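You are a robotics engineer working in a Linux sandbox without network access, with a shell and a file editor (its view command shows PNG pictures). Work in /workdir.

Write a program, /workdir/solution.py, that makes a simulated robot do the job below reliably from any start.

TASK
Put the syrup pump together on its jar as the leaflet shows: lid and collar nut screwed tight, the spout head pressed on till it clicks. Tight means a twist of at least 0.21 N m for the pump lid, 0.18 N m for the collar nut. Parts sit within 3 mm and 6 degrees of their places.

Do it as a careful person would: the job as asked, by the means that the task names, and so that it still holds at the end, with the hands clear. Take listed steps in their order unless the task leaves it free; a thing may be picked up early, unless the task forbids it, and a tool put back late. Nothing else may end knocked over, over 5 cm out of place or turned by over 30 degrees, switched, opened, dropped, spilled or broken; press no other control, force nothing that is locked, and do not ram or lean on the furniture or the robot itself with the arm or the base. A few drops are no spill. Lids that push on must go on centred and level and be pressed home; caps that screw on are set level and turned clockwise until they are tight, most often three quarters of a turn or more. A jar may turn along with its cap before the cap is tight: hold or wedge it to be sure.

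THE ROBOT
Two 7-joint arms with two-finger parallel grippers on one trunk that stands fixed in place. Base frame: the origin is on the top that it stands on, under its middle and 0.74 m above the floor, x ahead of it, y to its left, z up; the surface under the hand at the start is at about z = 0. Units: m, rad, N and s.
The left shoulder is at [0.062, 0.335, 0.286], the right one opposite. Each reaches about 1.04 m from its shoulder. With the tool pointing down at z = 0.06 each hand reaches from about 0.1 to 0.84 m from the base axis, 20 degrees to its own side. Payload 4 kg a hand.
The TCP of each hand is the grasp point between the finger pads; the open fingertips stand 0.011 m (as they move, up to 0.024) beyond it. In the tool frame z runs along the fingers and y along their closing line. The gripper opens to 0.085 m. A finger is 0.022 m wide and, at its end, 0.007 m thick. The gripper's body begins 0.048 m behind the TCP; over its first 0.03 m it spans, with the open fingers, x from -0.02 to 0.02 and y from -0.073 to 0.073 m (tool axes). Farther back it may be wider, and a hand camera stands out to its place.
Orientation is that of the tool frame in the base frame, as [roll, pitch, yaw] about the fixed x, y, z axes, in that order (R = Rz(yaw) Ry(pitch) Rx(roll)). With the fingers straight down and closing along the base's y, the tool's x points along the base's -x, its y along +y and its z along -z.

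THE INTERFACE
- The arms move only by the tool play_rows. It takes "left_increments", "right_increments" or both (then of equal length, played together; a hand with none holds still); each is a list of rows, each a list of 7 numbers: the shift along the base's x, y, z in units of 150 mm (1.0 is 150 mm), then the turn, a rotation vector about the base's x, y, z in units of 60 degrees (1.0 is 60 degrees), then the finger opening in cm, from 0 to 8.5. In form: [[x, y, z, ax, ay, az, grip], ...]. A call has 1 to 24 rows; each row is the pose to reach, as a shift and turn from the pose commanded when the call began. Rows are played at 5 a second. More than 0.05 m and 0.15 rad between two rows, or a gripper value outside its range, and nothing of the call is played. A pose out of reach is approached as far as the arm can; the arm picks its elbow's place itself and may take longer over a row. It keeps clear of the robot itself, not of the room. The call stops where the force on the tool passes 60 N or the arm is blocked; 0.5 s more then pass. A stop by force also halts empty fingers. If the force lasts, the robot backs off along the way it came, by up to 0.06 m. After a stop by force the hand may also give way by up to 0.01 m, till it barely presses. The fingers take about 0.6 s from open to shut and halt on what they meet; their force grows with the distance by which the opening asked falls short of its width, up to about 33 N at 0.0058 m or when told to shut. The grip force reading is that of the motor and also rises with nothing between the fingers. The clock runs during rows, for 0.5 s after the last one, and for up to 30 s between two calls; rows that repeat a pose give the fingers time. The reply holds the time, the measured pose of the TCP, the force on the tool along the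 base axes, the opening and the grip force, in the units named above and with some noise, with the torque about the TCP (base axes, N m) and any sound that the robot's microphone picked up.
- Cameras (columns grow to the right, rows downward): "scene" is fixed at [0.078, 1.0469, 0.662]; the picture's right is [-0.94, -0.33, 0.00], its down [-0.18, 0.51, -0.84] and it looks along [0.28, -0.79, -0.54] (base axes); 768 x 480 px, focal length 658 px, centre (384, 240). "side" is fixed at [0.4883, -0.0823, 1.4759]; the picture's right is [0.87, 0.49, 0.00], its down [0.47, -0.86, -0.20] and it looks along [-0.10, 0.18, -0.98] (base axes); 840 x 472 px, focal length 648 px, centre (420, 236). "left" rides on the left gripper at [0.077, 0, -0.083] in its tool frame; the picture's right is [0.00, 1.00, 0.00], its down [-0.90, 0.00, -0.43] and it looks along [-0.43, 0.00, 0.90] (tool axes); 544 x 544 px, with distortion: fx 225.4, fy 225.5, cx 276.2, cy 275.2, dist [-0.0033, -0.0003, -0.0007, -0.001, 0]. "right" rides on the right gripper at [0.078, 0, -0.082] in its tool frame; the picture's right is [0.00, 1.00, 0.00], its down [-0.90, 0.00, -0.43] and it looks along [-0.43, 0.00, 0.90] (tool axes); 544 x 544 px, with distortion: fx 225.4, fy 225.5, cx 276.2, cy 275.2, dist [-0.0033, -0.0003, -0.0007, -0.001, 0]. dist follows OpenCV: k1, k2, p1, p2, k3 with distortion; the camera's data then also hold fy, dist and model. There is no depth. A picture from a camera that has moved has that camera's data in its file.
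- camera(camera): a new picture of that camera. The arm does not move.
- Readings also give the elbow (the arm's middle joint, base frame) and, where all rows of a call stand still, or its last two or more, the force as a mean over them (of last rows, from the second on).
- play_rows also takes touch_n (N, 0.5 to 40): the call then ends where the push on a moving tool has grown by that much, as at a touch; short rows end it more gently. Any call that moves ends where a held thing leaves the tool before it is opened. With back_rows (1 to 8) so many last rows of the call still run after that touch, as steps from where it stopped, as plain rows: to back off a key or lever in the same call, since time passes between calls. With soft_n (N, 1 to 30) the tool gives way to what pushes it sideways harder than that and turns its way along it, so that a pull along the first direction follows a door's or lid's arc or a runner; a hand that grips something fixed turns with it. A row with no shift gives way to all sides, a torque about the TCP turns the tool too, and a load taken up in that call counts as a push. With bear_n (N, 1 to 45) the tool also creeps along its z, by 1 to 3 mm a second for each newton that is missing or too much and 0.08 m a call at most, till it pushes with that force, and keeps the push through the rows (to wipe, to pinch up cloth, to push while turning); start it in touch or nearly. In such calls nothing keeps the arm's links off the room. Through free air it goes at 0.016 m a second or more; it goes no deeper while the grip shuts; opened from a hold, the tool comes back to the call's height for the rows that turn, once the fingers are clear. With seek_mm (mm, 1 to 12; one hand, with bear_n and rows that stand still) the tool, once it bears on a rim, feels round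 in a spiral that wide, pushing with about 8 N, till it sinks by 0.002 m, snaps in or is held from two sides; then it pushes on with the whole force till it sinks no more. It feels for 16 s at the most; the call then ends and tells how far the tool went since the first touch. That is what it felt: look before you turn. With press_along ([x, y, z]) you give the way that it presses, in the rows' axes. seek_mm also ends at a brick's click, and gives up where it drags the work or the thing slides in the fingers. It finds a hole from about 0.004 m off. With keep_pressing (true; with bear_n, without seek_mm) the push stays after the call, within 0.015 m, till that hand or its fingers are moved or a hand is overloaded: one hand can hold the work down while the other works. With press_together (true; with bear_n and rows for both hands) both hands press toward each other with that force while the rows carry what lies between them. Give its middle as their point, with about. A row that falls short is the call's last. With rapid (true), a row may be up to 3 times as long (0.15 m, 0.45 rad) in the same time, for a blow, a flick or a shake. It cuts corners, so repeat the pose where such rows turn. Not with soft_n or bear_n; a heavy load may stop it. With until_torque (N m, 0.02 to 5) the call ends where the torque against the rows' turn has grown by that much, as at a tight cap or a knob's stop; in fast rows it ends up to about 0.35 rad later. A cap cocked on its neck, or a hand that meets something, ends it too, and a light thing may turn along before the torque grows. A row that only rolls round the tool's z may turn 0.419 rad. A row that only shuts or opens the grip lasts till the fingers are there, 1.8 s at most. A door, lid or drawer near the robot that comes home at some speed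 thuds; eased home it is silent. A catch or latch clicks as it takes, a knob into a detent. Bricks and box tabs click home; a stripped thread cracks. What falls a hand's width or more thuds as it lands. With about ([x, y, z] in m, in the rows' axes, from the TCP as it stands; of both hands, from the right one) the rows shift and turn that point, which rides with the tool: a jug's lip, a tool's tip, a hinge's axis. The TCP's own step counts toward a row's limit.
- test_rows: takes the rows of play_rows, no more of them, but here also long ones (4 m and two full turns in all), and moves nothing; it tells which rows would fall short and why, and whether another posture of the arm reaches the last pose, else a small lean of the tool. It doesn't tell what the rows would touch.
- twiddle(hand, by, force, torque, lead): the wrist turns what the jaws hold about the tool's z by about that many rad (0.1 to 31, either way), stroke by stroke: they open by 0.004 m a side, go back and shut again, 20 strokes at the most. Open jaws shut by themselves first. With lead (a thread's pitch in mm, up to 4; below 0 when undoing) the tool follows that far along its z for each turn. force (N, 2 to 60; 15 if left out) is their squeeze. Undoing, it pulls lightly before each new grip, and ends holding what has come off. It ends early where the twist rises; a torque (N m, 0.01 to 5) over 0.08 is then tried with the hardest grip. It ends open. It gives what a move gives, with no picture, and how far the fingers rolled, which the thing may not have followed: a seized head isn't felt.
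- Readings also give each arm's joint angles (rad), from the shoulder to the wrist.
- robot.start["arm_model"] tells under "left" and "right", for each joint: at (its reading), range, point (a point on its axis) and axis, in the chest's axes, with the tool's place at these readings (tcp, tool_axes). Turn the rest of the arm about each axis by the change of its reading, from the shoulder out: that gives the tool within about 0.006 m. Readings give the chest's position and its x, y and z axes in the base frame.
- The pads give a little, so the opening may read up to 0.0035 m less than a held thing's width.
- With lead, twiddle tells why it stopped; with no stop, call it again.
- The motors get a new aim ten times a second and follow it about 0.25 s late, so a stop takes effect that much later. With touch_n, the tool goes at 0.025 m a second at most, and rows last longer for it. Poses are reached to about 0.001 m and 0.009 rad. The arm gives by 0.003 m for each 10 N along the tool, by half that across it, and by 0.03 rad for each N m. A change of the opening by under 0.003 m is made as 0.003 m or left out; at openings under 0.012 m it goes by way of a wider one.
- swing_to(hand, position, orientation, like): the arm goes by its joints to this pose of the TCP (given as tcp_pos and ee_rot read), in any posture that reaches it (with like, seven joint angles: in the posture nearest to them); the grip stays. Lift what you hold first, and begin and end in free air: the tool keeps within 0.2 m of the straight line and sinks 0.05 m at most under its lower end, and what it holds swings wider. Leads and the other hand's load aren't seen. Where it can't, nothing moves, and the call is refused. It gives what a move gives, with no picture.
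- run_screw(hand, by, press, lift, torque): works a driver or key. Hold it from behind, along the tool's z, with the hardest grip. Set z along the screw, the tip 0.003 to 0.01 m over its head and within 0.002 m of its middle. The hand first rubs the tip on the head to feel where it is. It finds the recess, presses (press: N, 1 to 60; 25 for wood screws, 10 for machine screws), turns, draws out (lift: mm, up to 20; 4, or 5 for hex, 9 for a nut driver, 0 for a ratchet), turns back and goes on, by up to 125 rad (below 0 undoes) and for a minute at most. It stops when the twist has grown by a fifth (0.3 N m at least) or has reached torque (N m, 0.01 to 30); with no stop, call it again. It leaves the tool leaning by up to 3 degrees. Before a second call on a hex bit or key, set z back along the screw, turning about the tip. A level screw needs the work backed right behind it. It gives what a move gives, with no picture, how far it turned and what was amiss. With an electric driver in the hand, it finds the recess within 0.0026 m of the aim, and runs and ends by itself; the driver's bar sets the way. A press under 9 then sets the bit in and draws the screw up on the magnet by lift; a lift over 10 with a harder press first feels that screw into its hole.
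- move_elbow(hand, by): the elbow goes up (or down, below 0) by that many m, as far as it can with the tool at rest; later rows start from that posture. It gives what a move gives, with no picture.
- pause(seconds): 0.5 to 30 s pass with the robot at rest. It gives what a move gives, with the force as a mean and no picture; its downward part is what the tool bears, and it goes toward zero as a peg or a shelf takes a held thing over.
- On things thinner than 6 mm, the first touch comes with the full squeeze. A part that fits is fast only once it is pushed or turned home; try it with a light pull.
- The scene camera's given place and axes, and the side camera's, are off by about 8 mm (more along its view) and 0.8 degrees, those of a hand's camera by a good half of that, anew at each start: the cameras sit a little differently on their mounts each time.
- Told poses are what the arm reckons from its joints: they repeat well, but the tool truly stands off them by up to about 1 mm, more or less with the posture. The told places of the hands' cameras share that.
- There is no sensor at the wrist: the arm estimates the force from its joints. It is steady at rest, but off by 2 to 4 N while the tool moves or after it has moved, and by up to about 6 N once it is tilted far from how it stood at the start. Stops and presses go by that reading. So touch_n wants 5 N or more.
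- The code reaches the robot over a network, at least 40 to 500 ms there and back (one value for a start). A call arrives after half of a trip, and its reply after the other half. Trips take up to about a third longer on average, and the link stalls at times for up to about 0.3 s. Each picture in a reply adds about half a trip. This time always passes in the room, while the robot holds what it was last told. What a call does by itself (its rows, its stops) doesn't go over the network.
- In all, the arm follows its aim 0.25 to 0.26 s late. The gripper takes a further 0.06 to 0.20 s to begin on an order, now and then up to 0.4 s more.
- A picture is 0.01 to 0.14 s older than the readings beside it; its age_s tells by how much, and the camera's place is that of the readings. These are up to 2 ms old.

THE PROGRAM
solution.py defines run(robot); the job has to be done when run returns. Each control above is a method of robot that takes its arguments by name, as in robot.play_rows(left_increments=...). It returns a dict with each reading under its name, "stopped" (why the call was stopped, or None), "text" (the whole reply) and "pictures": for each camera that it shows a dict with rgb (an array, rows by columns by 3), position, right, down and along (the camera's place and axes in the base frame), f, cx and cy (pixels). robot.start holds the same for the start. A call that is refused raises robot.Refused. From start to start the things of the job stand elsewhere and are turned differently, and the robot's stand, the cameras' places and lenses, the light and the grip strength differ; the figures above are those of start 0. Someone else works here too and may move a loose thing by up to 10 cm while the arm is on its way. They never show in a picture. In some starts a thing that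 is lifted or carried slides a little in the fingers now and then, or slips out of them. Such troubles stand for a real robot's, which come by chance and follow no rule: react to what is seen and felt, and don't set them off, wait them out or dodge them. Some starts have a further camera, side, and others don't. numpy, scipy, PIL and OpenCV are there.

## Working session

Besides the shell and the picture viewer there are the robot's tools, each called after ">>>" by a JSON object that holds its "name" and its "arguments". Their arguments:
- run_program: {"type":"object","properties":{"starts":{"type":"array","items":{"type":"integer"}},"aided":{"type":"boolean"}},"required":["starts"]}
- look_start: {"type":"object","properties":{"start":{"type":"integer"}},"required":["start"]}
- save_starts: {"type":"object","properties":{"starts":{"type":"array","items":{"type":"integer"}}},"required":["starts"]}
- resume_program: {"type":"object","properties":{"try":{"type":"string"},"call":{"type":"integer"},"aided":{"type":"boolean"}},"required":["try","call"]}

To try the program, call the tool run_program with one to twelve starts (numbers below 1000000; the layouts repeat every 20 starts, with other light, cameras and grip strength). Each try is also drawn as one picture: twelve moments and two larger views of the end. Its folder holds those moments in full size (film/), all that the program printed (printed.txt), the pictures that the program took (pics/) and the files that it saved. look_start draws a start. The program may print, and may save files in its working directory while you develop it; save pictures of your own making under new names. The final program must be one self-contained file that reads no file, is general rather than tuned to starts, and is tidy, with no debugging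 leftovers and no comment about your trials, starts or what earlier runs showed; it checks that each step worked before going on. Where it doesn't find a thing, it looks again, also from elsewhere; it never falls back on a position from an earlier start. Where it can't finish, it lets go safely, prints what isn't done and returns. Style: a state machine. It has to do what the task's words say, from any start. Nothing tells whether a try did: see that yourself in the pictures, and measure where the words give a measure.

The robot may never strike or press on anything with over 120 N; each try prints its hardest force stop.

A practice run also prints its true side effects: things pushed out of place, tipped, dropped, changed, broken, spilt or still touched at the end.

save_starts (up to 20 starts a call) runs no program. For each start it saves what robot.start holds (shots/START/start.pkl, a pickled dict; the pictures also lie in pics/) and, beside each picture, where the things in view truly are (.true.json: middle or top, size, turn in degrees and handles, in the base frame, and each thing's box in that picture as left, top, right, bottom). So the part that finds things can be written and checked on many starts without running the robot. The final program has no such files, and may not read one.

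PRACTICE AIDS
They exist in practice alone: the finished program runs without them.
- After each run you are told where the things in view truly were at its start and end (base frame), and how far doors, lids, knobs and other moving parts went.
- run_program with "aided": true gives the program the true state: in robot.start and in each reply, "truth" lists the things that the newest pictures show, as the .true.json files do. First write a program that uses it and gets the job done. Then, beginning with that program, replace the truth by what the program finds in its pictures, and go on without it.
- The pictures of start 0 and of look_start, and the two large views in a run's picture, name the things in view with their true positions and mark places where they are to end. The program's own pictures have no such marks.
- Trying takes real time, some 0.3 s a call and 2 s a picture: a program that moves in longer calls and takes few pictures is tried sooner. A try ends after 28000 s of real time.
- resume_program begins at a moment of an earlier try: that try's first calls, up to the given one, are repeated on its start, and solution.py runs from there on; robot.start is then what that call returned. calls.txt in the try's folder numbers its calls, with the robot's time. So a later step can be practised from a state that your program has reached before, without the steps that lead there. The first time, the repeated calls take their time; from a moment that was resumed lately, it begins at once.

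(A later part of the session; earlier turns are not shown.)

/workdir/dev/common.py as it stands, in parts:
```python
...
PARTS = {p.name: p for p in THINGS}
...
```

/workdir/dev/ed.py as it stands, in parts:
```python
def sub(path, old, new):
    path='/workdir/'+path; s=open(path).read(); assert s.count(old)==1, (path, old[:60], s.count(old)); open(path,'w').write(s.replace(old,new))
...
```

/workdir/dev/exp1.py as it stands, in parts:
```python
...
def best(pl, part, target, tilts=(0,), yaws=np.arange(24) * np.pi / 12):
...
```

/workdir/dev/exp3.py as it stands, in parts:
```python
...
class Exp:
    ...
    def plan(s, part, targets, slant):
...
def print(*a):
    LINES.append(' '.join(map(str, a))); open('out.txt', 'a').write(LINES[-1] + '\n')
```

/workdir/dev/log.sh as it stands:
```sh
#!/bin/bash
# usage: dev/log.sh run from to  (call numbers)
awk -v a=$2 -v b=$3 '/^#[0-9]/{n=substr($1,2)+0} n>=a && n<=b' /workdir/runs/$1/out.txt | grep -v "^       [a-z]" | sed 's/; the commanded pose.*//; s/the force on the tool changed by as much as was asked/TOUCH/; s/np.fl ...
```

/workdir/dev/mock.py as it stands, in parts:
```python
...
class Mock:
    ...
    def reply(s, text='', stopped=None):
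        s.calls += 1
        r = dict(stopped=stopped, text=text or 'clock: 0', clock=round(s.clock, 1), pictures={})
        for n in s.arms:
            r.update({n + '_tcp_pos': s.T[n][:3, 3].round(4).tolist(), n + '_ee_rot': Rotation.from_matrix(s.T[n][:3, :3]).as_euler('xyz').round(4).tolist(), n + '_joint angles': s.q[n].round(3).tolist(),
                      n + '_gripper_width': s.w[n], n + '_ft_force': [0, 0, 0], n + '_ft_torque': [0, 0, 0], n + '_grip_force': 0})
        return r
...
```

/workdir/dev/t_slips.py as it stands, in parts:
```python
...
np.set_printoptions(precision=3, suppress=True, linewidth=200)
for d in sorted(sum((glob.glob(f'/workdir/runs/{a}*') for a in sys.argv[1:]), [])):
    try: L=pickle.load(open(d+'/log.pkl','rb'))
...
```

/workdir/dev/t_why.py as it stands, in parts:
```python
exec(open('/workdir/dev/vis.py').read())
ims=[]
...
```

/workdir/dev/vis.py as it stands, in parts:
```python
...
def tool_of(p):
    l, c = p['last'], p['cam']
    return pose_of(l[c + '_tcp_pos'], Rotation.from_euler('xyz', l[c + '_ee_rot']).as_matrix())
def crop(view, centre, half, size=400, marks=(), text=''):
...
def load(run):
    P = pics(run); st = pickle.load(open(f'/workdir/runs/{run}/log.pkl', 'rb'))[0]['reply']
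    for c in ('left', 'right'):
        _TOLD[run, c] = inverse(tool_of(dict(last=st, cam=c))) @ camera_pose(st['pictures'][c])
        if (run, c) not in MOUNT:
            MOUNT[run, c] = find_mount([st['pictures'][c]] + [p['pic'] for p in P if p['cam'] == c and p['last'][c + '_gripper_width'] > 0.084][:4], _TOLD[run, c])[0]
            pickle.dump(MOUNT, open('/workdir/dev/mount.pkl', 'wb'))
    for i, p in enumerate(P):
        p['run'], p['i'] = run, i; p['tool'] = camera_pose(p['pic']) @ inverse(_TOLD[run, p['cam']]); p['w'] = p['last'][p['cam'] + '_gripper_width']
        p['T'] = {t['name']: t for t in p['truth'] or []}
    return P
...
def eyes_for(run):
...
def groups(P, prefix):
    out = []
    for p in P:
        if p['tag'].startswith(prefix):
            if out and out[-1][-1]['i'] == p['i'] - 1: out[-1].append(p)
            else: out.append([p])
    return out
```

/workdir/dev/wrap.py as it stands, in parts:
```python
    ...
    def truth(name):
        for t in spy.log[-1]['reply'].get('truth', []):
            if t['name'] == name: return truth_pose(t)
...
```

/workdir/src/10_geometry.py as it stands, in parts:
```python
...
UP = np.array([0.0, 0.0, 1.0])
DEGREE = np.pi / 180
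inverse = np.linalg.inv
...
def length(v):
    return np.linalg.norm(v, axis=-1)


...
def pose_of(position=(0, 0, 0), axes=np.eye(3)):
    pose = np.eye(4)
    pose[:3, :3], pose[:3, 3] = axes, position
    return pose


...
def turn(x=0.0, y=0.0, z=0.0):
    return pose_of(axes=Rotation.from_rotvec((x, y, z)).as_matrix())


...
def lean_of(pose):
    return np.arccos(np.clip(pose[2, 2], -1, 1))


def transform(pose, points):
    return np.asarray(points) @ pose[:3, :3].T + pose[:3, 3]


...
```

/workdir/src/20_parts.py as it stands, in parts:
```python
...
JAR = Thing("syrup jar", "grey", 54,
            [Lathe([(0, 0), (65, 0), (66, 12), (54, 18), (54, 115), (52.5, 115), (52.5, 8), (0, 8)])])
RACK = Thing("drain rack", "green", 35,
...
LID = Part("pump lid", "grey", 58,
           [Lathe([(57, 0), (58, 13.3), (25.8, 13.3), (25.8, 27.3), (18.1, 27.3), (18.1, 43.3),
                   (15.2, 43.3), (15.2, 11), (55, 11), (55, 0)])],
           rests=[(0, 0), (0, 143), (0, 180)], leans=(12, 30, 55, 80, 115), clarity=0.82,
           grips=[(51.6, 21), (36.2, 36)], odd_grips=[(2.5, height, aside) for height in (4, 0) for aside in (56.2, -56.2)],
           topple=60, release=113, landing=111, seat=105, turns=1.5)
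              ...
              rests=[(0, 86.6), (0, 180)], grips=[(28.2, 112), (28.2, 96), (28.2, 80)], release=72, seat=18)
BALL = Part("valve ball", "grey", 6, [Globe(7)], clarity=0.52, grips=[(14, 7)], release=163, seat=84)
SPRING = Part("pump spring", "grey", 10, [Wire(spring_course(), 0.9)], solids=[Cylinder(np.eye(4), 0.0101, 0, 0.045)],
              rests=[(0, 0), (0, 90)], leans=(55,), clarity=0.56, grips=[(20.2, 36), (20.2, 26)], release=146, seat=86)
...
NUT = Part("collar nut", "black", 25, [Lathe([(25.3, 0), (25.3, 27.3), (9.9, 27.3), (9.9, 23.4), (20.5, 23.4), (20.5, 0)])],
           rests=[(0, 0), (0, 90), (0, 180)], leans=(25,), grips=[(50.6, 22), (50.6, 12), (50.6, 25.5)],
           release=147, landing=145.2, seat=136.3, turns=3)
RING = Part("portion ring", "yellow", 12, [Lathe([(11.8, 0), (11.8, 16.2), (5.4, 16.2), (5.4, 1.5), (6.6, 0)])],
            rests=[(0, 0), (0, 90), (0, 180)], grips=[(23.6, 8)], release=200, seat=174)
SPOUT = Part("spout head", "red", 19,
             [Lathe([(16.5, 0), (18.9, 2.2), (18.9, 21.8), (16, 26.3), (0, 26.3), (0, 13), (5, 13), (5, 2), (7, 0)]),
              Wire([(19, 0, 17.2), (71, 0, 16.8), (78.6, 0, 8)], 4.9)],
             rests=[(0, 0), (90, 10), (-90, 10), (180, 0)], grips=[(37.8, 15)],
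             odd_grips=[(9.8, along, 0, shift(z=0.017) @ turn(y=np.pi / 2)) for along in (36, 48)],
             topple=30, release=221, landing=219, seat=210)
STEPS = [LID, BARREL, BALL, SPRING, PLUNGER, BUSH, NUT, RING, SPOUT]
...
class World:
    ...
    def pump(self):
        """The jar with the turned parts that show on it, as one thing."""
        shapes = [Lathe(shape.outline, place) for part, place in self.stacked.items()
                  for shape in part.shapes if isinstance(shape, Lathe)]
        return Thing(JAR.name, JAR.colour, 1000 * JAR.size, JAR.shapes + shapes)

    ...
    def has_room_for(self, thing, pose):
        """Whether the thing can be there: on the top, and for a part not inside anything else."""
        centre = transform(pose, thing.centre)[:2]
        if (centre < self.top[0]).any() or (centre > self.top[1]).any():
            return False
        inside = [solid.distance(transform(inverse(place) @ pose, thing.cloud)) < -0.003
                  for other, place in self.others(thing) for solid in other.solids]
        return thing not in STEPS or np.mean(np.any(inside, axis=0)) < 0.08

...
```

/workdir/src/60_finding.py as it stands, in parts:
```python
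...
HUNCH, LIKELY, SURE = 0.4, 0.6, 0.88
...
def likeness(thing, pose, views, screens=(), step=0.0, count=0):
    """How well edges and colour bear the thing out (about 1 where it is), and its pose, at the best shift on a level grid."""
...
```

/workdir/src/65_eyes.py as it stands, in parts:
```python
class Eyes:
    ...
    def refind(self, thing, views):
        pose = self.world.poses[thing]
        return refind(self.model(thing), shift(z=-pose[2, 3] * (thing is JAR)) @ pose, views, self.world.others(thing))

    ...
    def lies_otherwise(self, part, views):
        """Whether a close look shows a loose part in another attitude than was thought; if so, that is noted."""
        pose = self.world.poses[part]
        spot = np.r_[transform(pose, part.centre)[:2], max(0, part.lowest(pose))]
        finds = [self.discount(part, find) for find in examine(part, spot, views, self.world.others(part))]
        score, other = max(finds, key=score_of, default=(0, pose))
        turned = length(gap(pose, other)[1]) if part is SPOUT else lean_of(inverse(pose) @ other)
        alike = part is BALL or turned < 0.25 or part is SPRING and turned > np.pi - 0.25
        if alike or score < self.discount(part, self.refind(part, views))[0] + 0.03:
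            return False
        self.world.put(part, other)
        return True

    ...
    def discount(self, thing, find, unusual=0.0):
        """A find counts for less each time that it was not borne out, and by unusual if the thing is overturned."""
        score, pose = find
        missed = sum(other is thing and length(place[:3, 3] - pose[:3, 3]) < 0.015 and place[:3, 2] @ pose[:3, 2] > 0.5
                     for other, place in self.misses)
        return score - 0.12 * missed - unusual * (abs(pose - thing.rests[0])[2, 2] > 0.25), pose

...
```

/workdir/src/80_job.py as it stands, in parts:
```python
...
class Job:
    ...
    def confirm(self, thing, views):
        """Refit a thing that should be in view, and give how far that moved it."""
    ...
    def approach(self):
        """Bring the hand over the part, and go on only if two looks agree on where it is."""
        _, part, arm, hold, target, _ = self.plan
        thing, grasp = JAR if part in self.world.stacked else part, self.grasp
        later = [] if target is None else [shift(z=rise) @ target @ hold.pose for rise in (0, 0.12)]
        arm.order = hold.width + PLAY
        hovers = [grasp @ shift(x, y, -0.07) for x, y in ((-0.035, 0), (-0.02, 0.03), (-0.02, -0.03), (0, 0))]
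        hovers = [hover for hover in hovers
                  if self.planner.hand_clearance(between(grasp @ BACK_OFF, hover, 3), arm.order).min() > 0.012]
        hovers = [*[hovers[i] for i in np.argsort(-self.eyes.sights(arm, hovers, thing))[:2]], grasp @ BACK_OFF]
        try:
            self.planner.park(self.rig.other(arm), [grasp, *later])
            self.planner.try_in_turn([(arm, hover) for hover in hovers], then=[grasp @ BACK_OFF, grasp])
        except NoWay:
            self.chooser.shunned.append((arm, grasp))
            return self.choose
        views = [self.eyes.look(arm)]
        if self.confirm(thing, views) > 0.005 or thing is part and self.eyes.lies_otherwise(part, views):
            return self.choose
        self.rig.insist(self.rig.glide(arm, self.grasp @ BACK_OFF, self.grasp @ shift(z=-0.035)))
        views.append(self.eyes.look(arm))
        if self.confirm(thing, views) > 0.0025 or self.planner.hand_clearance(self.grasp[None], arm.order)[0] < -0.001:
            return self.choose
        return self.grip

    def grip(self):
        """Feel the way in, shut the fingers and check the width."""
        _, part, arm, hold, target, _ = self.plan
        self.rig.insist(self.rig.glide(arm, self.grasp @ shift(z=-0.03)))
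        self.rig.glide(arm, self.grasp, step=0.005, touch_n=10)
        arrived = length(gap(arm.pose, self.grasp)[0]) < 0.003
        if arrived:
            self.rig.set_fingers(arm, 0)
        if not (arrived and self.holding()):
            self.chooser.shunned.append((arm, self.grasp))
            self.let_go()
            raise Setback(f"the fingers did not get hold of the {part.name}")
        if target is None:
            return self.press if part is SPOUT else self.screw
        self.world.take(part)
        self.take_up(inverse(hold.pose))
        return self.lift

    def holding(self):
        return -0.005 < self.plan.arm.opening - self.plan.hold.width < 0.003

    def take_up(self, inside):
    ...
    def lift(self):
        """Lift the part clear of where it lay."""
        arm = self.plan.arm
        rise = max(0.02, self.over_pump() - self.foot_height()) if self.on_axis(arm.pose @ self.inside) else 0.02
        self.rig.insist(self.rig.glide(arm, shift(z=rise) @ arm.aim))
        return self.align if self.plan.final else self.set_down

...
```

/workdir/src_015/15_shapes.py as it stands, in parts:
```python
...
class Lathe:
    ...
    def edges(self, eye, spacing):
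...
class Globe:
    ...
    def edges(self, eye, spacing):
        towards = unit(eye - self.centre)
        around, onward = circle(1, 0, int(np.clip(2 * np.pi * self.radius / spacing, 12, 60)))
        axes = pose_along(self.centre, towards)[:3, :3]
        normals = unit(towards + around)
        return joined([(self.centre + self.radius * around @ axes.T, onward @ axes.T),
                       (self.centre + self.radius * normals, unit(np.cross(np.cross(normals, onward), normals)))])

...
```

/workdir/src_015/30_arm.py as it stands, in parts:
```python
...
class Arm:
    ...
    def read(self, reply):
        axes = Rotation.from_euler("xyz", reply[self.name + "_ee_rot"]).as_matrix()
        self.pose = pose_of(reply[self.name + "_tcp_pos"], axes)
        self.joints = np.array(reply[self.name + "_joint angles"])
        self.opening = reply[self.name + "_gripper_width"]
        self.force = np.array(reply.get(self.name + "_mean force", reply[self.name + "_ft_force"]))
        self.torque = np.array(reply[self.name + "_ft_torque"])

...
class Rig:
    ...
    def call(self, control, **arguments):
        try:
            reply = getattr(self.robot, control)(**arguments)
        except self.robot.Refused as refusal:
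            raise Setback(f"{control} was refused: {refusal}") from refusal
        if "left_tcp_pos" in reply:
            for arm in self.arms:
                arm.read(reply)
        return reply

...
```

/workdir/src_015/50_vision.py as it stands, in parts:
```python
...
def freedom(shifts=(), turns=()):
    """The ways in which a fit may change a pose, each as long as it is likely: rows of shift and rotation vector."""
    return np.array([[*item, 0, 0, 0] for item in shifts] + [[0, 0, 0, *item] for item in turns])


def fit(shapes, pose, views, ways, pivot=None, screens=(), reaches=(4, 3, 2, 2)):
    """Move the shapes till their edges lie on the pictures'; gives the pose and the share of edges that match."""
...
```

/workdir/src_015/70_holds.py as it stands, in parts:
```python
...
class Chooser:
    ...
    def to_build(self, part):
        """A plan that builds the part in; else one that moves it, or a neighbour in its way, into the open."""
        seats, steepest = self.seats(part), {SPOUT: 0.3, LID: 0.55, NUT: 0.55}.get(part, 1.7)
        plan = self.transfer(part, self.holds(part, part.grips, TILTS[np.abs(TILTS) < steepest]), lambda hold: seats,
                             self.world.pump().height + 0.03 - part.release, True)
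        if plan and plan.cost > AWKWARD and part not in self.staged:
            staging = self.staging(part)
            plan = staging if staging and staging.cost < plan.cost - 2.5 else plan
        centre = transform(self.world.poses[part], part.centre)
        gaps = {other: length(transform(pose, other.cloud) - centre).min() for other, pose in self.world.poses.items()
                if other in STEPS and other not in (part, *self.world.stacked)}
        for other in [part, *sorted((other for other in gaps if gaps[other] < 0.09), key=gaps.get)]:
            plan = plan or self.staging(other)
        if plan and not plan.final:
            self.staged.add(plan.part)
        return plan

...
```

View /workdir/view/s.png

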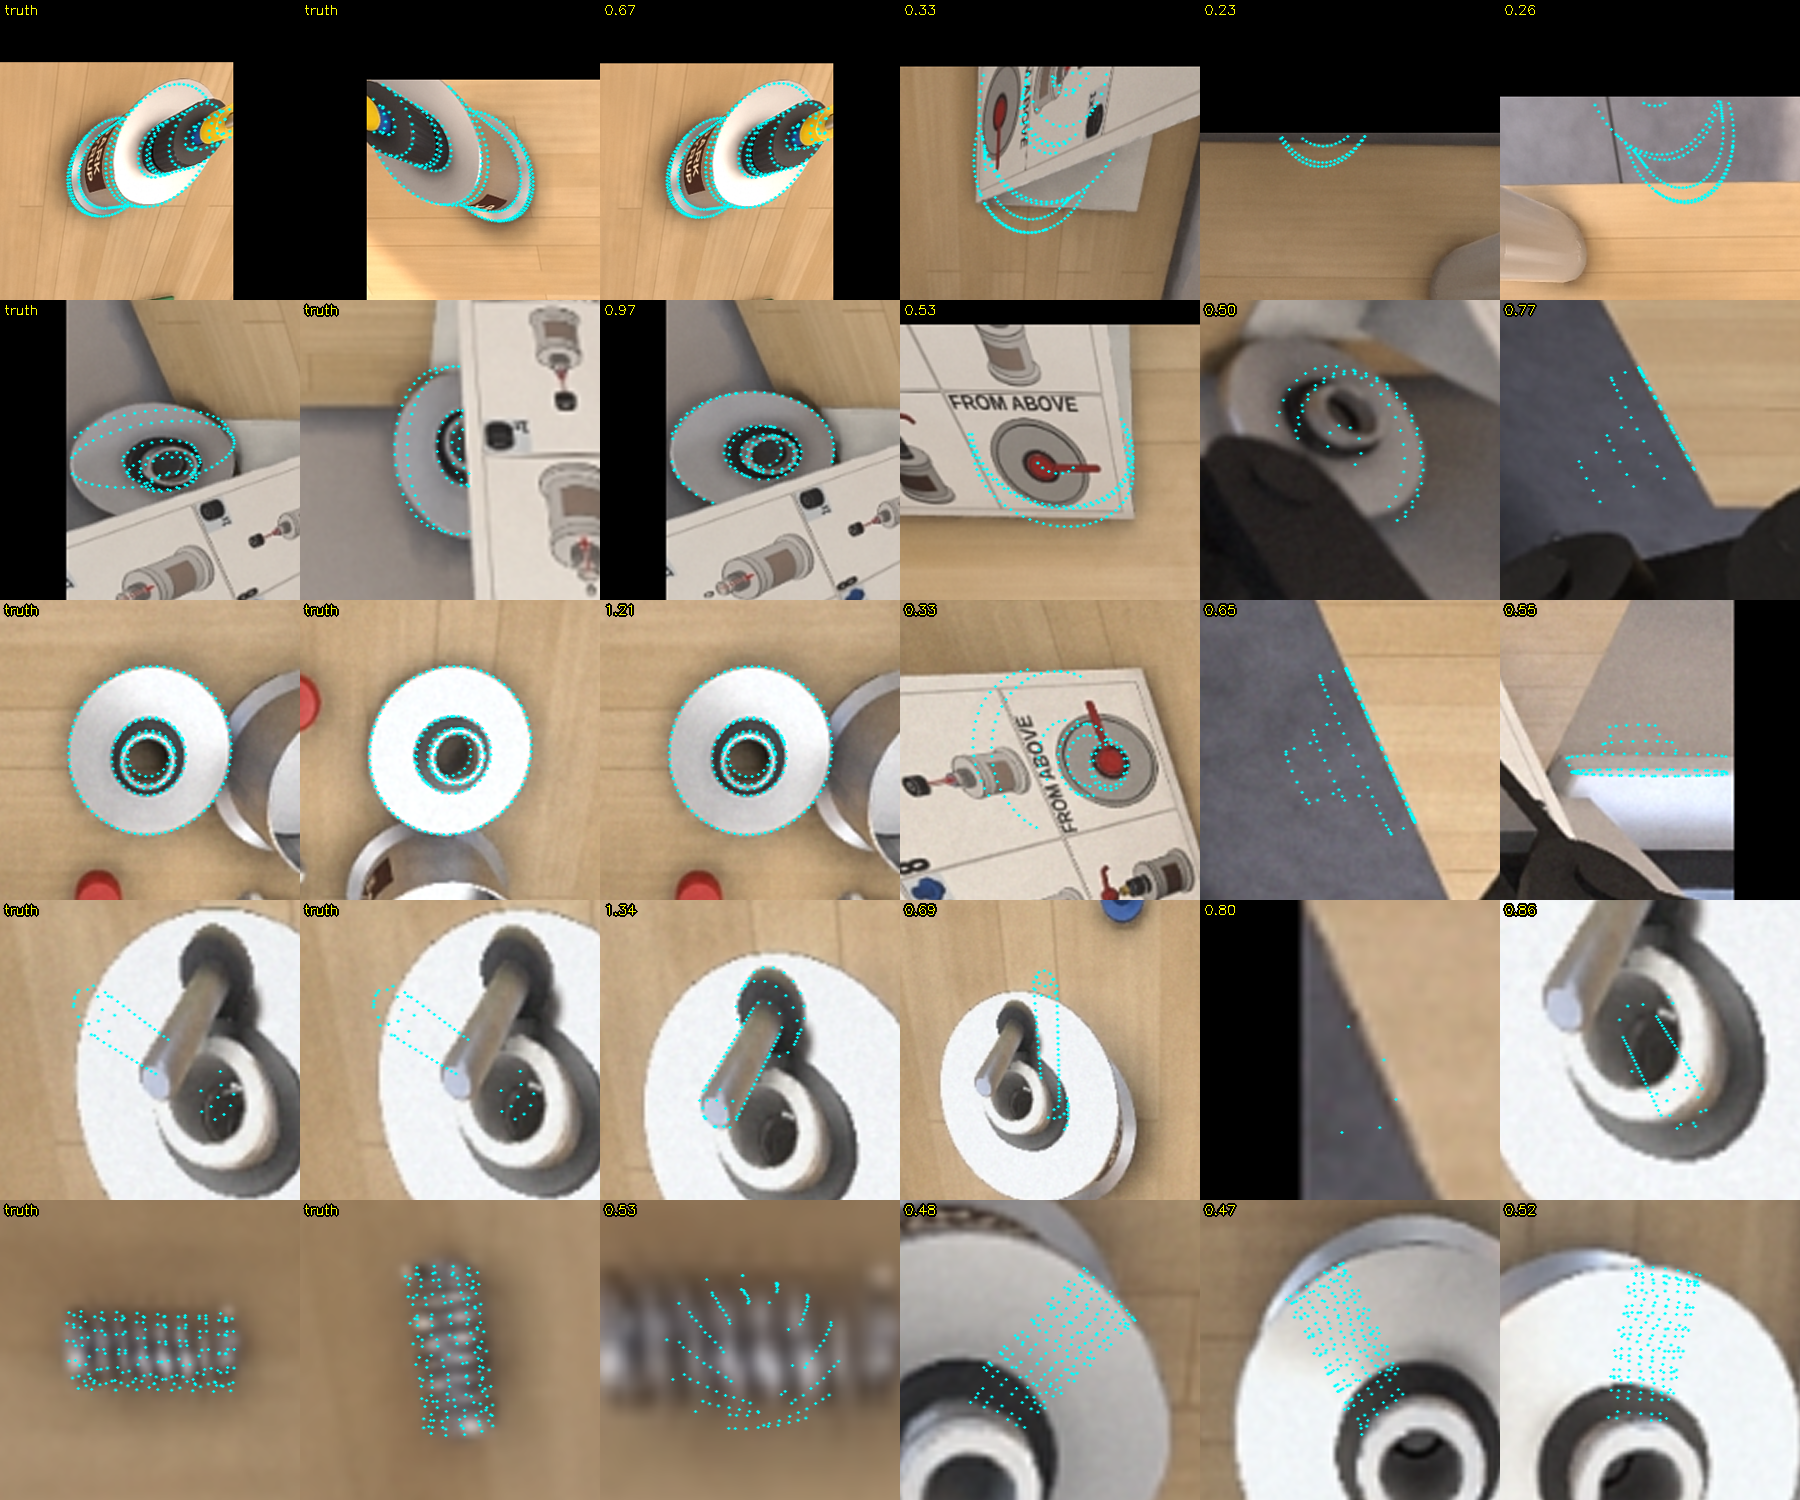

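```bash
cd /workdir && cat > /tmp/e.py <<'E'
exec(open('/workdir/dev/ed.py').read())
P='src/20_parts.py'
sub(P,'''        centre = transform(pose, thing.centre)[:2]
        if (centre < self.top[0]).any() or (centre > self.top[1]).any():
''','''        centre, margin = transform(pose, thing.centre)[:2], 0.03 * (thing in STEPS)
        if (centre < self.top[0] + margin).any() or (centre > self.top[1] - margin).any():
''')
sub(P,"(52.5, 115), (52.5, 8), (0, 8)])])","(52.5, 115), (52.5, 8), (0, 8)])], clarity=0.62)")
sub(P,"JAR.shapes + shapes)","JAR.shapes + shapes, clarity=JAR.clarity)")
E_='src/65_eyes.py'
sub(E_,"if alike or score < self.discount(part, self.refind(part, views))[0] + 0.03:","if alike or score < max(LIKELY, self.discount(part, self.refind(part, views))[0] + 0.03):")
J='src/80_job.py'
sub(J,"if self.confirm(thing, views) > 0.005 or thing is part and self.eyes.lies_otherwise(part, views):","if thing is part and self.eyes.lies_otherwise(part, views) or self.confirm(thing, views) > 0.005:")
sub(J,'''        if not (arrived and self.holding()):
            self.chooser.shunned.append((arm, self.grasp))
''','''        if not (arrived and self.holding(0.0023)):
            self.chooser.shunned.append((arm, self.grasp))
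            self.eyes.misses.append((part, self.world.poses[part]))
''')
sub(J,'''    def holding(self):
        return -0.005 < self.plan.arm.opening - self.plan.hold.width < 0.003
''','''    def holding(self, excess=0.004):
        return -0.005 < self.plan.arm.opening - self.plan.hold.width < excess
''')
sub('src/70_holds.py',"{SPOUT: 0.3, LID: 0.55, NUT: 0.55}","{SPOUT: 0.3, LID: 0.55, NUT: 0.55, RING: 0.55}")
E
python3 /tmp/e.py; cat dev/t_slips.py
cat > dev/t_slide.py <<'E'
"""How parts moved in the fingers, from the live truth."""
exec(open('/workdir/dev/vis.py').read())
for run in sorted(os.path.basename(d) for a in sys.argv[1:] for d in glob.glob(f'/workdir/runs/{a}*')):
    L=pickle.load(open(f'/workdir/runs/{run}/log.pkl','rb')); ref=None; out=[]
    for e in L:
        r=e['reply']; st,_,name=e['tag'].partition(' ')
        if 'left_tcp_pos' not in r: continue
        if st not in ('lift','align','insert','set_down'): ref=None; continue
        T={t['name']:t for t in r.get('truth',[])}
        if name not in T or name=='valve ball': continue
        c=max(('left','right'),key=lambda c:-length(np.subtract(r[c+'_tcp_pos'],T[name]['centre'])))
        tool=tool_of(dict(last=r,cam=c)); loc=transform(inverse(tool),T[name]['centre'])*1000
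        if r[c+'_gripper_width']<0.004 or length(loc)>90: ref=None; continue
        if ref is not None and (length(loc-ref[0])>2.0): out.append(f"{name.split()[-1]} #{e['n']} {st} d{(loc-ref[0]).round()} tilt {ref[1]}>{T[name]['tilt']} hand {180-lean_of(tool)/DEGREE:.0f} w{1000*(r[c+'_gripper_width']-ref[2]):.1f}")
        ref=(loc,T[name]['tilt'],r[c+'_gripper_width'])
    if out: print(run[4:],' | '.join(out))
E
export OMP_NUM_THREADS=1; python3 dev/t_slide.py 013 014 015 | cut -c1-700
```

```text
import pickle, sys, glob, numpy as np
np.set_printoptions(precision=3, suppress=True, linewidth=200)
for d in sorted(sum((glob.glob(f'/workdir/runs/{a}*') for a in sys.argv[1:]), [])):
    try: L=pickle.load(open(d+'/log.pkl','rb'))
    except Exception: continue
    last=-9
    for i,e in enumerate(L):
        st=e['reply'].get('stopped') or ''
        if 'left the tool' in st and i>last+3:
            last=i; hand='left' if 'left hand' in st else 'right'; name=e['tag'].partition(' ')[2]
            g=max(j for j in range(i) if L[j]['tag'].startswith('grip')); 
            def tr(rng):
                for j in rng:
                    for t in L[j]['reply'].get('truth',[]):
                        if t['name']==name: return t['centre'], t['tilt']
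            rows=e['args'].get(hand+'_increments',[])
            prev=[x for x in L[:i] if hand+'_tcp_pos' in x['reply']][-1]['reply']
            print(d[-11:], e['tag'], st[:18], f"of {len(rows)} t since grip {e['reply']['clock']-L[g]['reply']['clock']:.1f}", 'grip at', np.array(L[g]['reply'][hand+'_tcp_pos']), 'from', np.array(prev[hand+'_tcp_pos']), 'stop', np.array(e['reply'][hand+'_tcp_pos']), 'ends', tr(range(min(len(L)-1,i+28),i,-1)))
start64 barrel #108 set_down d[ 0. -0. 50.] tilt 87>87 hand 20 w0.0
start65 nut #220 align d[-2. -0. -0.] tilt 0>4 hand 30 w0.3
start66 barrel #110 set_down d[ 1.  0. 50.] tilt 87>87 hand 10 w0.0
start67 plunger #175 align d[-0.  1.  2.] tilt 0>1 hand 0 w-0.2
start70 barrel #108 set_down d[ 0. -0. 51.] tilt 87>87 hand 20 w0.0 | ring #365 align d[-1.  1.  2.] tilt 90>179 hand 75 w0.0 | ring #368 align d[-1. -0. -3.] tilt 179>179 hand 75 w0.0 | head #426 align d[-2. -0.  0.] tilt 0>0 hand 15 w0.0
start72 spring #219 align d[0. 1. 3.] tilt 0>1 hand 1 w0.0
start73 barrel #100 align d[-2. -0. -5.] tilt 87>4 hand 60 w0.0 | head #390 align d[ 1. -1.  2.] tilt 0>2 hand 1 w0.0
start74 lid #71 align d[-3. -1.  5.] tilt 0>34 hand 20 w-0.6
start75 barrel #102 set_down d[ 0.  2. -0.] tilt 86>87 hand 20 w10.2 | barrel #103 set_down d[-0. -1. 50.] tilt 87>87 hand 20 w0.0 | head #347 set_down d[ 0.  0. 50.] tilt 0>0 hand 45 w0.0
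start76 bush #327 align d[ 0.  0. -3.] tilt 0>0 hand 0 w0.0 | nut #352 align d[-0. -0. -3.] tilt 0>4 hand 15 w0.0
start77 barrel #96 align d[-1.  2.  1.] tilt 87>1 hand 60 w0.0
start78 ring #334 align d[-1.  0. -3.] tilt 29>4 hand 15 w0.0 | head #375 set_down d[ 0. -1. 50.] tilt 0>0 hand 45 w0.0 | head #387 align d[0. 1. 3.] tilt 1>6 hand 0 w0.0
start81 head #372 set_down d[-0. -0. 50.] tilt 0>0 hand 31 w0.0
start82 bush #231 align d[2. 0. 0.] tilt 0>24 hand 9 w0.0 | bush #232 align d[-2.  1. -0.] tilt 24>0 hand 15 w0.0
start83 head #333 set_down d[-0.  0. 50.] tilt 0>0 hand 30 w0.0
start91 lid #83 align d[-2. -1.  5.] tilt 0>0 hand 15 w-0.8 | bush #245 align d[ 1. -0. -2.] tilt 0>0 hand 0 w-0.5 | head #382 align d[-0.  0.  3.] tilt 2>4 hand 17 w0.0
start84 barrel #153 set_down d[0. 2. 0.] tilt 86>87 hand 20 w10.8 | barrel #154 set_down d[-0.  0. 50.] tilt 87>87 hand 20 w0.0 | head #380 align d[-40.  36.  63.] tilt 0>0 hand 0 w12.8
start87 nut #250 align d[-11. -14.  69.] tilt 0>27 hand 0 w11.8 | head #409 align d[34. 34. 64.] tilt 0>0 hand 0 w12.8
start88 barrel #107 align d[-3. -0. -5.] tilt 2>5 hand 62 w-0.4
start89 spring #295 align d[-1. -0. -2.] tilt 0>1 hand 15 w0.0 | plunger #317 align d[14. -0. -3.] tilt 1>20 hand 0 w0.0 | plunger #321 insert d[ 5. -0. -2.] tilt 20>27 hand 0 w0.0 | plunger #322 insert d[ 2.  0. -2.] tilt 27>30 hand 0 w0.0
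start90 barrel #102 set_down d[-0.  0. 50.] tilt 87>87 hand 20 w0.0 | barrel #115 align d[ 2. -0.  3.] tilt 87>3 hand 60 w0.0 | spring #221 set_down d[-0.  0. 50.] tilt 90>90 hand 15 w-0.4 | plunger #498 align d[ 0. -0.  2.] tilt 0>0 hand 0 w-0.4
start92 nut #377 set_down d[ 0. -0. 50.] tilt 90>90 hand 45 w0.0
start93 lid #36 align d[12. 14. 67.] tilt 0>0 hand 14 w12.4 | barrel #144 align d[-1.  2. -1.] tilt 87>1 hand 60 w0.0
start94 nut #311 set_down d[-0. -0. 50.] tilt 90>90 hand 30 w0.0 | nut #330 set_down d[-1. -0. 50.] tilt 0>0 hand 60 w0.0
start95 lid #37 align d[-2. -0.  6.] tilt 0>0 hand 15 w-0.3 | barrel #108 set_down d[ 0.  0. 50.] tilt 87>87 hand 20 w0.0 | nut #274 align d[ 2. -1. -0.] tilt 0>0 hand 15 w0.0 | head #378 set_down d[ 2. -0. -0.] tilt 0>0 hand 30 w0.0 | head #386 set_down d[ 0. -0. 50.] tilt 0>0 hand 30 w0.0 | head #451 set_down d[ 0. -0. 50.] tilt 0>0 hand 45 w0.0
start98 head #426 set_down d[-0.  0. 50.] tilt 0>0 hand 31 w0.0
```

```bash
cd /workdir && dev/log.sh 015_start89 303 324 220; cat > /tmp/t.py <<'E'
exec(open('/workdir/dev/vis.py').read())
L=pickle.load(open('/workdir/runs/015_start89/log.pkl','rb'))
for e in L:
    r=e['reply']
    if 309<=e['n']<=320 and 'left_tcp_pos' in r:
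        T={t['name']:t for t in r.get('truth',[])}; t=T.get('pump plunger')
        c=[k for k in e['args'] if 'incre' in k]; h=(c[0][:-11] if c else e['args'].get('camera'))
        print(e['n'],e['tag'],e['call'],len(e['args'][c[0]]) if c else '',np.array(r[h+'_tcp_pos'])*1000,r[h+'_gripper_width'],t and (np.array(t['centre'])*1000,t['tilt'],t['yaw']), T.get('syrup jar',{}).get('centre'))
        if e['n']==317: print(np.array(e['args'][c[0]])*[150,150,150,60,60,60,1])
E
python3 /tmp/t.py
```

```text
#305 t=612 choose pump plunger
      plan right pump plunger cost 1.28 tilt 0 to lean 0 w 0.0100 final True cpu 1.9
#305 t=612 approach pump plunger
      refind pump plunger 0.86 err [ 0.9 -0.2 -0.2] 0.0deg
      refind pump plunger 1.01 err [ 0.7 -1.7 -0.2] 0.0deg
#312 t=626 grip pump plunger
       #315 t=631.1 p=[0.4285, -0.227, 0.0993] yaw=-1.625 q7=-1.447 F=[-1.4, -1.1, -0.9] T=[0.09, -0.14, 0.04] w=0.0101 g=61.0
#315 t=631 lift pump plunger
#316 t=632 align pump plunger
      held pump plunger change [ 0.1 -0.2 -0.1] 0.0deg err [-11.9   9.7  11.9] 18.9deg
      refind syrup jar 1.07 err [-0.3  0.6 -0.6] 0.0deg
#320 t=637 insert pump plunger
   #321 play_rows: stopped in row 9 (right hand): TOUCH
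      lower #321 t=639.6 p=[0.385, 0.0864, 0.2343] yaw=-1.578 q7=-2.208 F=[-0.7, -0.6, -0.5] T=[0.15, -0.12, 0.07] w=0.0097 g=60.6 foot 143.0 err [-16.7  12.8   7.8] 26.9deg
      lower #322 t=641.1 p=[0.3841, 0.0853, 0.2194] yaw=-1.576 q7=-2.201 F=[-1.7, -0.6, 0.1] T=[-0.13, -0.24, 0.05] w=0.0097 g=60.6 foot 128.1 err [-18.4  14.2   4.9] 30.0deg
#322 t=641 release pump plunger
310 approach pump plunger play_rows 2 [ 428.6 -225.9  134.6] 0.0202 (array([ 428., -225.,   54.]), 0, -78.0) [0.385, 0.085, 0.058]
311 approach pump plunger play_rows 1 [ 428.8 -225.7  135. ] 0.0202 (array([ 428., -225.,   54.]), 0, -78.0) [0.385, 0.085, 0.058]
313 grip pump plunger play_rows 1 [ 429.  -226.8  129. ] 0.0202 (array([ 428., -225.,   54.]), 0, -78.0) [0.385, 0.085, 0.058]
314 grip pump plunger play_rows 6 [ 428.5 -227.1   99.1] 0.0202 (array([ 428., -225.,   54.]), 0, -78.0) [0.385, 0.085, 0.058]
315 grip pump plunger play_rows 2 [ 428.5 -227.    99.3] 0.0101 (array([ 429., -225.,   54.]), 0, -78.0) [0.385, 0.085, 0.058]
316 lift pump plunger play_rows 1 [ 428.4 -226.9  119.6] 0.0097 (array([ 429., -225.,   58.]), 1, -82.0) [0.385, 0.085, 0.058]
317 align pump plunger play_rows 9 [384.8  85.9 260.7] 0.0097 (array([385.,  74., 202.]), 20, -78.0) [0.385, 0.085, 0.058]
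[[ -1.23   8.69  35.18  -0.     0.     0.07   0.  ]
 [ -7.54  53.33  35.18  -0.     0.01   0.45   0.  ]
 [-13.84  97.98  35.18  -0.     0.01   0.83   0.  ]
 [-20.15 142.62  35.18  -0.     0.01   1.21   0.  ]
 [-26.29 186.07  38.08  -0.     0.02   1.58   0.  ]
 [-30.02 212.51  74.21  -0.     0.02   1.81   0.  ]
 [-33.69 238.47 110.18  -0.     0.02   2.03   0.  ]
 [-38.58 273.04 130.15  -0.     0.03   2.32   0.  ]
 [-44.16 312.59 141.04  -0.     0.03   2.66   0.  ]]
318 align pump plunger play_rows 1 [384.9  85.4 260.2] 0.0097 (array([385.,  73., 201.]), 19, -78.0) [0.385, 0.085, 0.058]
320 align pump plunger play_rows 1 [385.   85.  256.1] 0.0097 (array([385.,  73., 197.]), 20, -78.0) [0.385, 0.085, 0.058]
```

```bash
cd /workdir && cat > dev/t_slide.py <<'E'
"""How parts moved in the fingers from the grip on, from the live truth."""
exec(open('/workdir/dev/vis.py').read())
for run in sorted(os.path.basename(d) for a in sys.argv[1:] for d in glob.glob(f'/workdir/runs/{a}*')):
    L=pickle.load(open(f'/workdir/runs/{run}/log.pkl','rb')); ref=None; out=[]
    for e in L:
        r=e['reply']; st,_,name=e['tag'].partition(' ')
        if 'left_tcp_pos' not in r: continue
        if st not in ('grip','lift','align','insert'): ref=None; continue
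        T={t['name']:t for t in r.get('truth',[])}
        if name not in T: continue
        c=max(('left','right'),key=lambda c:-length(np.subtract(r[c+'_tcp_pos'],T[name]['centre'])))
        tool=tool_of(dict(last=r,cam=c)); loc=transform(inverse(tool),T[name]['centre'])*1000
        if r[c+'_gripper_width']<0.004 or length(loc)>90 or r[c+'_grip_force']<10: ref=None; continue
        if ref is not None and st!='grip' and (length(loc-ref[0])>3.0): out.append(f"{name.split()[-1]} #{e['n']} {st} d{(tool[:3,:3]@(loc-ref[0])).round()} F{np.round(r[c+'_ft_force'])} t{r['clock']-ref[3]:.1f}")
        ref=(loc,T[name]['tilt'],r[c+'_gripper_width'],r['clock'])
    if out: print(run[4:],' | '.join(out))
E
export OMP_NUM_THREADS=1; python3 dev/t_slide.py 013 014 015 | cut -c1-700
```

```text
start72 spring #219 align d[-0. -0. -3.] F[-0. -0. -1.] t3.9
start73 barrel #100 align d[ 1. -5.  0.] F[-2.  0. -4.] t5.8
start74 lid #71 align d[-4.  2. -4.] F[ 0. -1. -2.] t5.7
start76 nut #352 align d[ 1. -0.  3.] F[-1. -0. -1.] t2.8
start91 lid #83 align d[ 1. -0. -5.] F[ 1. -1. -3.] t2.9
start88 barrel #107 align d[ 4. -4. -0.] F[-0. -3.  3.] t1.8
start89 plunger #316 lift d[  0.  -0. -16.] F[-0. -0. -1.] t0.8 | plunger #317 align d[  0. -14.   3.] F[-2. -3. -0.] t3.1 | plunger #321 insert d[ 0. -5.  2.] F[-1. -1. -0.] t2.4
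start90 barrel #115 align d[-2. -3.  1.] F[-0. -1. -0.] t4.2
start95 lid #37 align d[ 1. -0. -6.] F[ 0. -2. -2.] t2.7
```

```bash
cd /workdir && cat > dev/t_held.py <<'E'
exec(open('/workdir/dev/vis.py').read())
D=[]
for run in sorted(os.path.basename(d) for a in sys.argv[2:] for d in glob.glob(f'/workdir/runs/{a}*'))[int(sys.argv[1])::2]:
    P, eyes, look = eyes_for(run)
    for g in groups(P, 'align'):
        part = PARTS[g[0]['tag'].partition(' ')[2]]; p = g[0]; ins = p['world']['inside']
        if part is BALL or part.name not in p['T'] or ins is None or p['w'] > 0.06 or p['w'] < 0.004: continue
        view = look(p); t = p['T'][part.name]
        x, y, z = view.tool[:3, :3].T
        expected, pivot = view.tool @ ins, transform(view.tool, (0, 0, 0.012))
        def attempt(drop, tip, looseness):
            ways = freedom([0.0007 * x, 0.0003 * y, 0.0007 * z, 0.003 * looseness * UP], [0.003 * x, 0.04 * looseness * y, 0.003 * z, 0.03 * expected[:3, 2]])
            guess = pose_of(pivot - UP * drop) @ turn(*tip * y) @ pose_of(-pivot) @ expected
            pose, match = fit(part.shapes, guess, [view], ways, pivot, (), (5, 4, 3, 2, 2))
            return (drop, tip, looseness), match, pose, likeness(part, pose, [view])[0], len(view.edges(part.shapes, pose)[0])
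        A = [attempt(0,0,0.15)] + [attempt(drop, tip, 1) for drop in (0, 0.003, 0.006, 0.009, 0.013, 0.017, 0.021) for tip in (0, 0.12, -0.12, 0.3, -0.3, 0.5, -0.5)]
        D.append(dict(run=run, n=p['n'], part=part.name, expected=expected, t=t, A=A, pivot=pivot, tool=view.tool))
pickle.dump(D, open(f'/workdir/dev/held{sys.argv[1]}.pkl','wb'))
E
cat > dev/t_held2.py <<'E'
exec(open('/workdir/dev/vis.py').read())
D=pickle.load(open('dev/held0.pkl','rb'))+pickle.load(open('dev/held1.pkl','rb'))
def ev(rule,label,show=True):
    R=[]
    for d in D:
        part=PARTS[d['part']]; t=d['t']; best=None
        if part is SPRING: continue
        for h,m,T,s,n in d['A']:
            rise=(transform(T@inverse(d['expected']),d['pivot'])-d['pivot'])[2]; tip=lean_of(inverse(d['expected'])@T)
            v=rule(h,m,s,n,rise,tip,d['A'][0][4])
            if v is not None and (best is None or v>best[0]): best=(v,h,T,m,s)
        T=best[2]; c=transform(T,(0.032*(part is SPOUT),0,t['size'][2]/2)); e=(c-t['centre'])*1000; a=lean_of(T)/DEGREE-min(t['tilt'],180-t['tilt'])
        R.append((length(e[:2]),abs(e[2]),abs(a),d,best,e,a))
    A=np.array([r[:3] for r in R]); print(label,len(R),'mean',A.mean(0),'bad',((A[:,0]>2.5)|(A[:,1]>3.5)|(A[:,2]>4)).sum())
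    for r in R:
        if show and (r[0]>2.5 or r[1]>3.5 or r[2]>4): print('    ',r[3]['run'][4:],r[3]['n'],r[3]['part'],r[5],round(r[6]),r[4][1],f"m {r[4][3]:.2f} s {r[4][4]:.2f} exp m {r[3]['A'][0][1]:.2f} s {r[3]['A'][0][3]:.2f} n {r[3]['A'][0][4]}")
if __name__=='__main__':
    ev(lambda h,m,s,n,rise,tip,n0: m-0.04*(h[2]==1)-max(50*rise,-5*rise)-0.9*tip if h[0]<0.014 and abs(h[1])<0.2 else None,'old')
    ev(lambda h,m,s,n,rise,tip,n0: m-0.04*(h[2]==1)-max(50*rise,-5*rise)-min(0.12,0.9*tip),'sat')
    ev(lambda h,m,s,n,rise,tip,n0: m+0.3*s-0.04*(h[2]==1)-max(50*rise,-5*rise)-min(0.15,0.9*tip),'sat+s')
E
export OMP_NUM_THREADS=1; (python3 dev/t_held.py 0 013 014 015 &) ; time python3 dev/t_held.py 1 013 014 015; sleep 25; python3 dev/t_held2.py
```

```text
old 223 mean [1.18 0.73 0.64] bad 11
     start63 267 pump plunger [-0.88 -2.11 -6.42] 0 (0, 0, 0.15) m 0.26 s 0.65 exp m 0.26 s 0.65 n 67
     start67 302 portion ring [-1.55  2.1   0.24] 0 (0, 0, 0.15) m 0.69 s 1.03 exp m 0.69 s 1.03 n 74
     start81 234 guide bush [ 0.08  1.02 -5.13] 0 (0.006, 0, 1) m 0.46 s 0.81 exp m 0.39 s 0.75 n 103
     start83 347 spout head [-1.73  0.51  0.63] -5 (0, 0, 0.15) m 0.56 s 1.06 exp m 0.56 s 1.06 n 204
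     start88 224 pump plunger [2.93 4.77 3.35] -7 (0, 0, 0.15) m 0.34 s 1.36 exp m 0.34 s 1.36 n 152
     start95 172 pump barrel [-2.09  1.55 -0.04] 0 (0, 0, 0.15) m 0.55 s 0.70 exp m 0.55 s 0.70 n 187
     start76 189 pump barrel [-2.08  1.66  0.73] -1 (0, 0, 0.15) m 0.51 s 0.66 exp m 0.51 s 0.66 n 232
     start76 434 portion ring [-1.79 -2.25 -0.67] 0 (0, 0, 0.15) m 0.63 s 1.03 exp m 0.63 s 1.03 n 77
     start87 295 collar nut [-3.33 -1.28 -9.97] -26 (0, 0, 0.15) m 0.21 s 0.40 exp m 0.21 s 0.40 n 218
     start89 319 pump plunger [ 0.23 12.24 13.94] -19 (0, 0, 0.15) m 0.20 s 0.41 exp m 0.20 s 0.41 n 116
     start92 286 pump plunger [-1.42  0.98 -0.08] -6 (0, 0, 0.15) m 0.16 s 0.56 exp m 0.16 s 0.56 n 51
sat 223 mean [1.18 0.73 0.64] bad 11
     start63 267 pump plunger [-0.88 -2.11 -6.42] 0 (0, 0, 0.15) m 0.26 s 0.65 exp m 0.26 s 0.65 n 67
     start67 302 portion ring [-1.55  2.1   0.24] 0 (0, 0, 0.15) m 0.69 s 1.03 exp m 0.69 s 1.03 n 74
     start81 234 guide bush [ 0.08  1.02 -5.13] 0 (0.006, 0, 1) m 0.46 s 0.81 exp m 0.39 s 0.75 n 103
     start83 347 spout head [-1.73  0.51  0.63] -5 (0, 0, 0.15) m 0.56 s 1.06 exp m 0.56 s 1.06 n 204
     start88 224 pump plunger [2.93 4.77 3.35] -7 (0, 0, 0.15) m 0.34 s 1.36 exp m 0.34 s 1.36 n 152
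     start95 172 pump barrel [-2.09  1.55 -0.04] 0 (0, 0, 0.15) m 0.55 s 0.70 exp m 0.55 s 0.70 n 187
     start76 189 pump barrel [-2.08  1.66  0.73] -1 (0, 0, 0.15) m 0.51 s 0.66 exp m 0.51 s 0.66 n 232
     start76 434 portion ring [-1.79 -2.25 -0.67] 0 (0, 0, 0.15) m 0.63 s 1.03 exp m 0.63 s 1.03 n 77
     start87 295 collar nut [-3.33 -1.28 -9.97] -26 (0, 0, 0.15) m 0.21 s 0.40 exp m 0.21 s 0.40 n 218
     start89 319 pump plunger [ 0.23 12.24 13.94] -19 (0, 0, 0.15) m 0.20 s 0.41 exp m 0.20 s 0.41 n 116
     start92 286 pump plunger [-1.42  0.98 -0.08] -6 (0, 0, 0.15) m 0.16 s 0.56 exp m 0.16 s 0.56 n 51
sat+s 223 mean [1.12 0.7  0.46] bad 13
     start63 267 pump plunger [-0.88 -2.11 -6.42] 0 (0, 0, 0.15) m 0.26 s 0.65 exp m 0.26 s 0.65 n 67
     start67 302 portion ring [-1.55  2.1   0.24] 0 (0, 0, 0.15) m 0.69 s 1.03 exp m 0.69 s 1.03 n 74
     start81 181 pump plunger [ 1.03  0.44 -7.99] 3 (0.006, -0.12, 1) m 0.54 s 1.59 exp m 0.47 s 1.38 n 98
     start81 234 guide bush [ 0.08  1.02 -5.13] 0 (0.006, 0, 1) m 0.46 s 0.81 exp m 0.39 s 0.75 n 103
     start83 347 spout head [-1.73  0.51  0.63] -5 (0, 0, 0.15) m 0.56 s 1.06 exp m 0.56 s 1.06 n 204
     start88 224 pump plunger [2.93 4.77 3.35] -7 (0, 0, 0.15) m 0.34 s 1.36 exp m 0.34 s 1.36 n 152
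     start90 500 pump plunger [2.58 0.13 2.4 ] 0 (0, 0, 0.15) m 0.55 s 1.25 exp m 0.55 s 1.25 n 113
     start95 172 pump barrel [-2.09  1.55 -0.04] 0 (0, 0, 0.15) m 0.55 s 0.70 exp m 0.55 s 0.70 n 187
     start72 249 pump plunger [ 0.26 -1.93 -6.63] 3 (0.003, -0.12, 1) m 0.55 s 1.60 exp m 0.45 s 1.38 n 98
     start76 189 pump barrel [-2.08  1.66  0.73] -1 (0, 0, 0.15) m 0.51 s 0.66 exp m 0.51 s 0.66 n 232
     start76 434 portion ring [-1.79 -2.25 -0.67] 0 (0, 0, 0.15) m 0.63 s 1.03 exp m 0.63 s 1.03 n 77
     start89 319 pump plunger [ 0.37  1.25 -5.45] -1 (0.021, 0.3, 1) m 0.38 s 1.40 exp m 0.20 s 0.41 n 116
     start92 286 pump plunger [-1.42  0.98 -0.08] -6 (0, 0, 0.15) m 0.16 s 0.56 exp m 0.16 s 0.56 n 51
real	1m31.607s
user	1m28.760s
sys	0m1.750s
```

```bash
cd /workdir && cat > /tmp/t.py <<'E'
__name__='x'
exec(open('/workdir/dev/t_held2.py').read())
for ws in (0.2,0.3,0.5):
  for k,cap in ((1.2,0.15),(1.6,0.2),(2.2,0.2),(2.2,0.3)):
    for lo in (0.04,0.07):
      ev(lambda h,m,s,n,rise,tip,n0: m+ws*s-lo*(h[2]==1)-max(50*rise,-5*rise)-min(cap,k*tip),f'{ws} {k} {cap} {lo}',False)
ev(lambda h,m,s,n,rise,tip,n0: m+0.3*s-0.04*(h[2]==1)-max(50*rise,-5*rise)-min(0.2,1.6*tip),'x')
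E
python3 /tmp/t.py
```

```text
0.2 1.2 0.15 0.04 223 mean [1.13 0.69 0.55] bad 12
0.2 1.2 0.15 0.07 223 mean [1.13 0.67 0.55] bad 11
0.2 1.6 0.2 0.04 223 mean [1.13 0.68 0.55] bad 12
0.2 1.6 0.2 0.07 223 mean [1.16 0.66 0.56] bad 12
0.2 2.2 0.2 0.04 223 mean [1.16 0.68 0.57] bad 13
0.2 2.2 0.2 0.07 223 mean [1.16 0.66 0.56] bad 12
0.2 2.2 0.3 0.04 223 mean [1.21 0.73 0.67] bad 14
0.2 2.2 0.3 0.07 223 mean [1.2  0.71 0.67] bad 13
0.3 1.2 0.15 0.04 223 mean [1.12 0.68 0.45] bad 12
0.3 1.2 0.15 0.07 223 mean [1.13 0.67 0.55] bad 11
0.3 1.6 0.2 0.04 223 mean [1.13 0.69 0.55] bad 12
0.3 1.6 0.2 0.07 223 mean [1.15 0.67 0.57] bad 12
0.3 2.2 0.2 0.04 223 mean [1.16 0.68 0.57] bad 13
0.3 2.2 0.2 0.07 223 mean [1.16 0.66 0.56] bad 12
0.3 2.2 0.3 0.04 223 mean [1.16 0.69 0.59] bad 14
0.3 2.2 0.3 0.07 223 mean [1.16 0.67 0.59] bad 13
0.5 1.2 0.15 0.04 223 mean [1.14 0.7  0.58] bad 13
0.5 1.2 0.15 0.07 223 mean [1.14 0.69 0.58] bad 13
0.5 1.6 0.2 0.04 223 mean [1.12 0.7  0.46] bad 13
0.5 1.6 0.2 0.07 223 mean [1.12 0.69 0.46] bad 13
0.5 2.2 0.2 0.04 223 mean [1.12 0.68 0.45] bad 12
0.5 2.2 0.2 0.07 223 mean [1.14 0.64 0.46] bad 12
0.5 2.2 0.3 0.04 223 mean [1.13 0.72 0.56] bad 13
0.5 2.2 0.3 0.07 223 mean [1.16 0.69 0.59] bad 14
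x 223 mean [1.13 0.69 0.55] bad 12
     start63 267 pump plunger [-0.88 -2.11 -6.42] 0 (0, 0, 0.15) m 0.26 s 0.65 exp m 0.26 s 0.65 n 67
     start67 302 portion ring [-1.55  2.1   0.24] 0 (0, 0, 0.15) m 0.69 s 1.03 exp m 0.69 s 1.03 n 74
     start81 234 guide bush [ 0.08  1.02 -5.13] 0 (0.006, 0, 1) m 0.46 s 0.81 exp m 0.39 s 0.75 n 103
     start83 347 spout head [-1.73  0.51  0.63] -5 (0, 0, 0.15) m 0.56 s 1.06 exp m 0.56 s 1.06 n 204
     start88 224 pump plunger [2.93 4.77 3.35] -7 (0, 0, 0.15) m 0.34 s 1.36 exp m 0.34 s 1.36 n 152
     start90 500 pump plunger [2.58 0.13 2.4 ] 0 (0, 0, 0.15) m 0.55 s 1.25 exp m 0.55 s 1.25 n 113
     start95 172 pump barrel [-2.09  1.55 -0.04] 0 (0, 0, 0.15) m 0.55 s 0.70 exp m 0.55 s 0.70 n 187
     start76 189 pump barrel [-2.08  1.66  0.73] -1 (0, 0, 0.15) m 0.51 s 0.66 exp m 0.51 s 0.66 n 232
     start76 434 portion ring [-1.79 -2.25 -0.67] 0 (0, 0, 0.15) m 0.63 s 1.03 exp m 0.63 s 1.03 n 77
     start87 295 collar nut [-3.33 -1.28 -9.97] -26 (0, 0, 0.15) m 0.21 s 0.40 exp m 0.21 s 0.40 n 218
     start89 319 pump plunger [ 0.37  1.25 -5.45] -1 (0.021, 0.3, 1) m 0.38 s 1.40 exp m 0.20 s 0.41 n 116
     start92 286 pump plunger [-1.42  0.98 -0.08] -6 (0, 0, 0.15) m 0.16 s 0.56 exp m 0.16 s 0.56 n 51
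```

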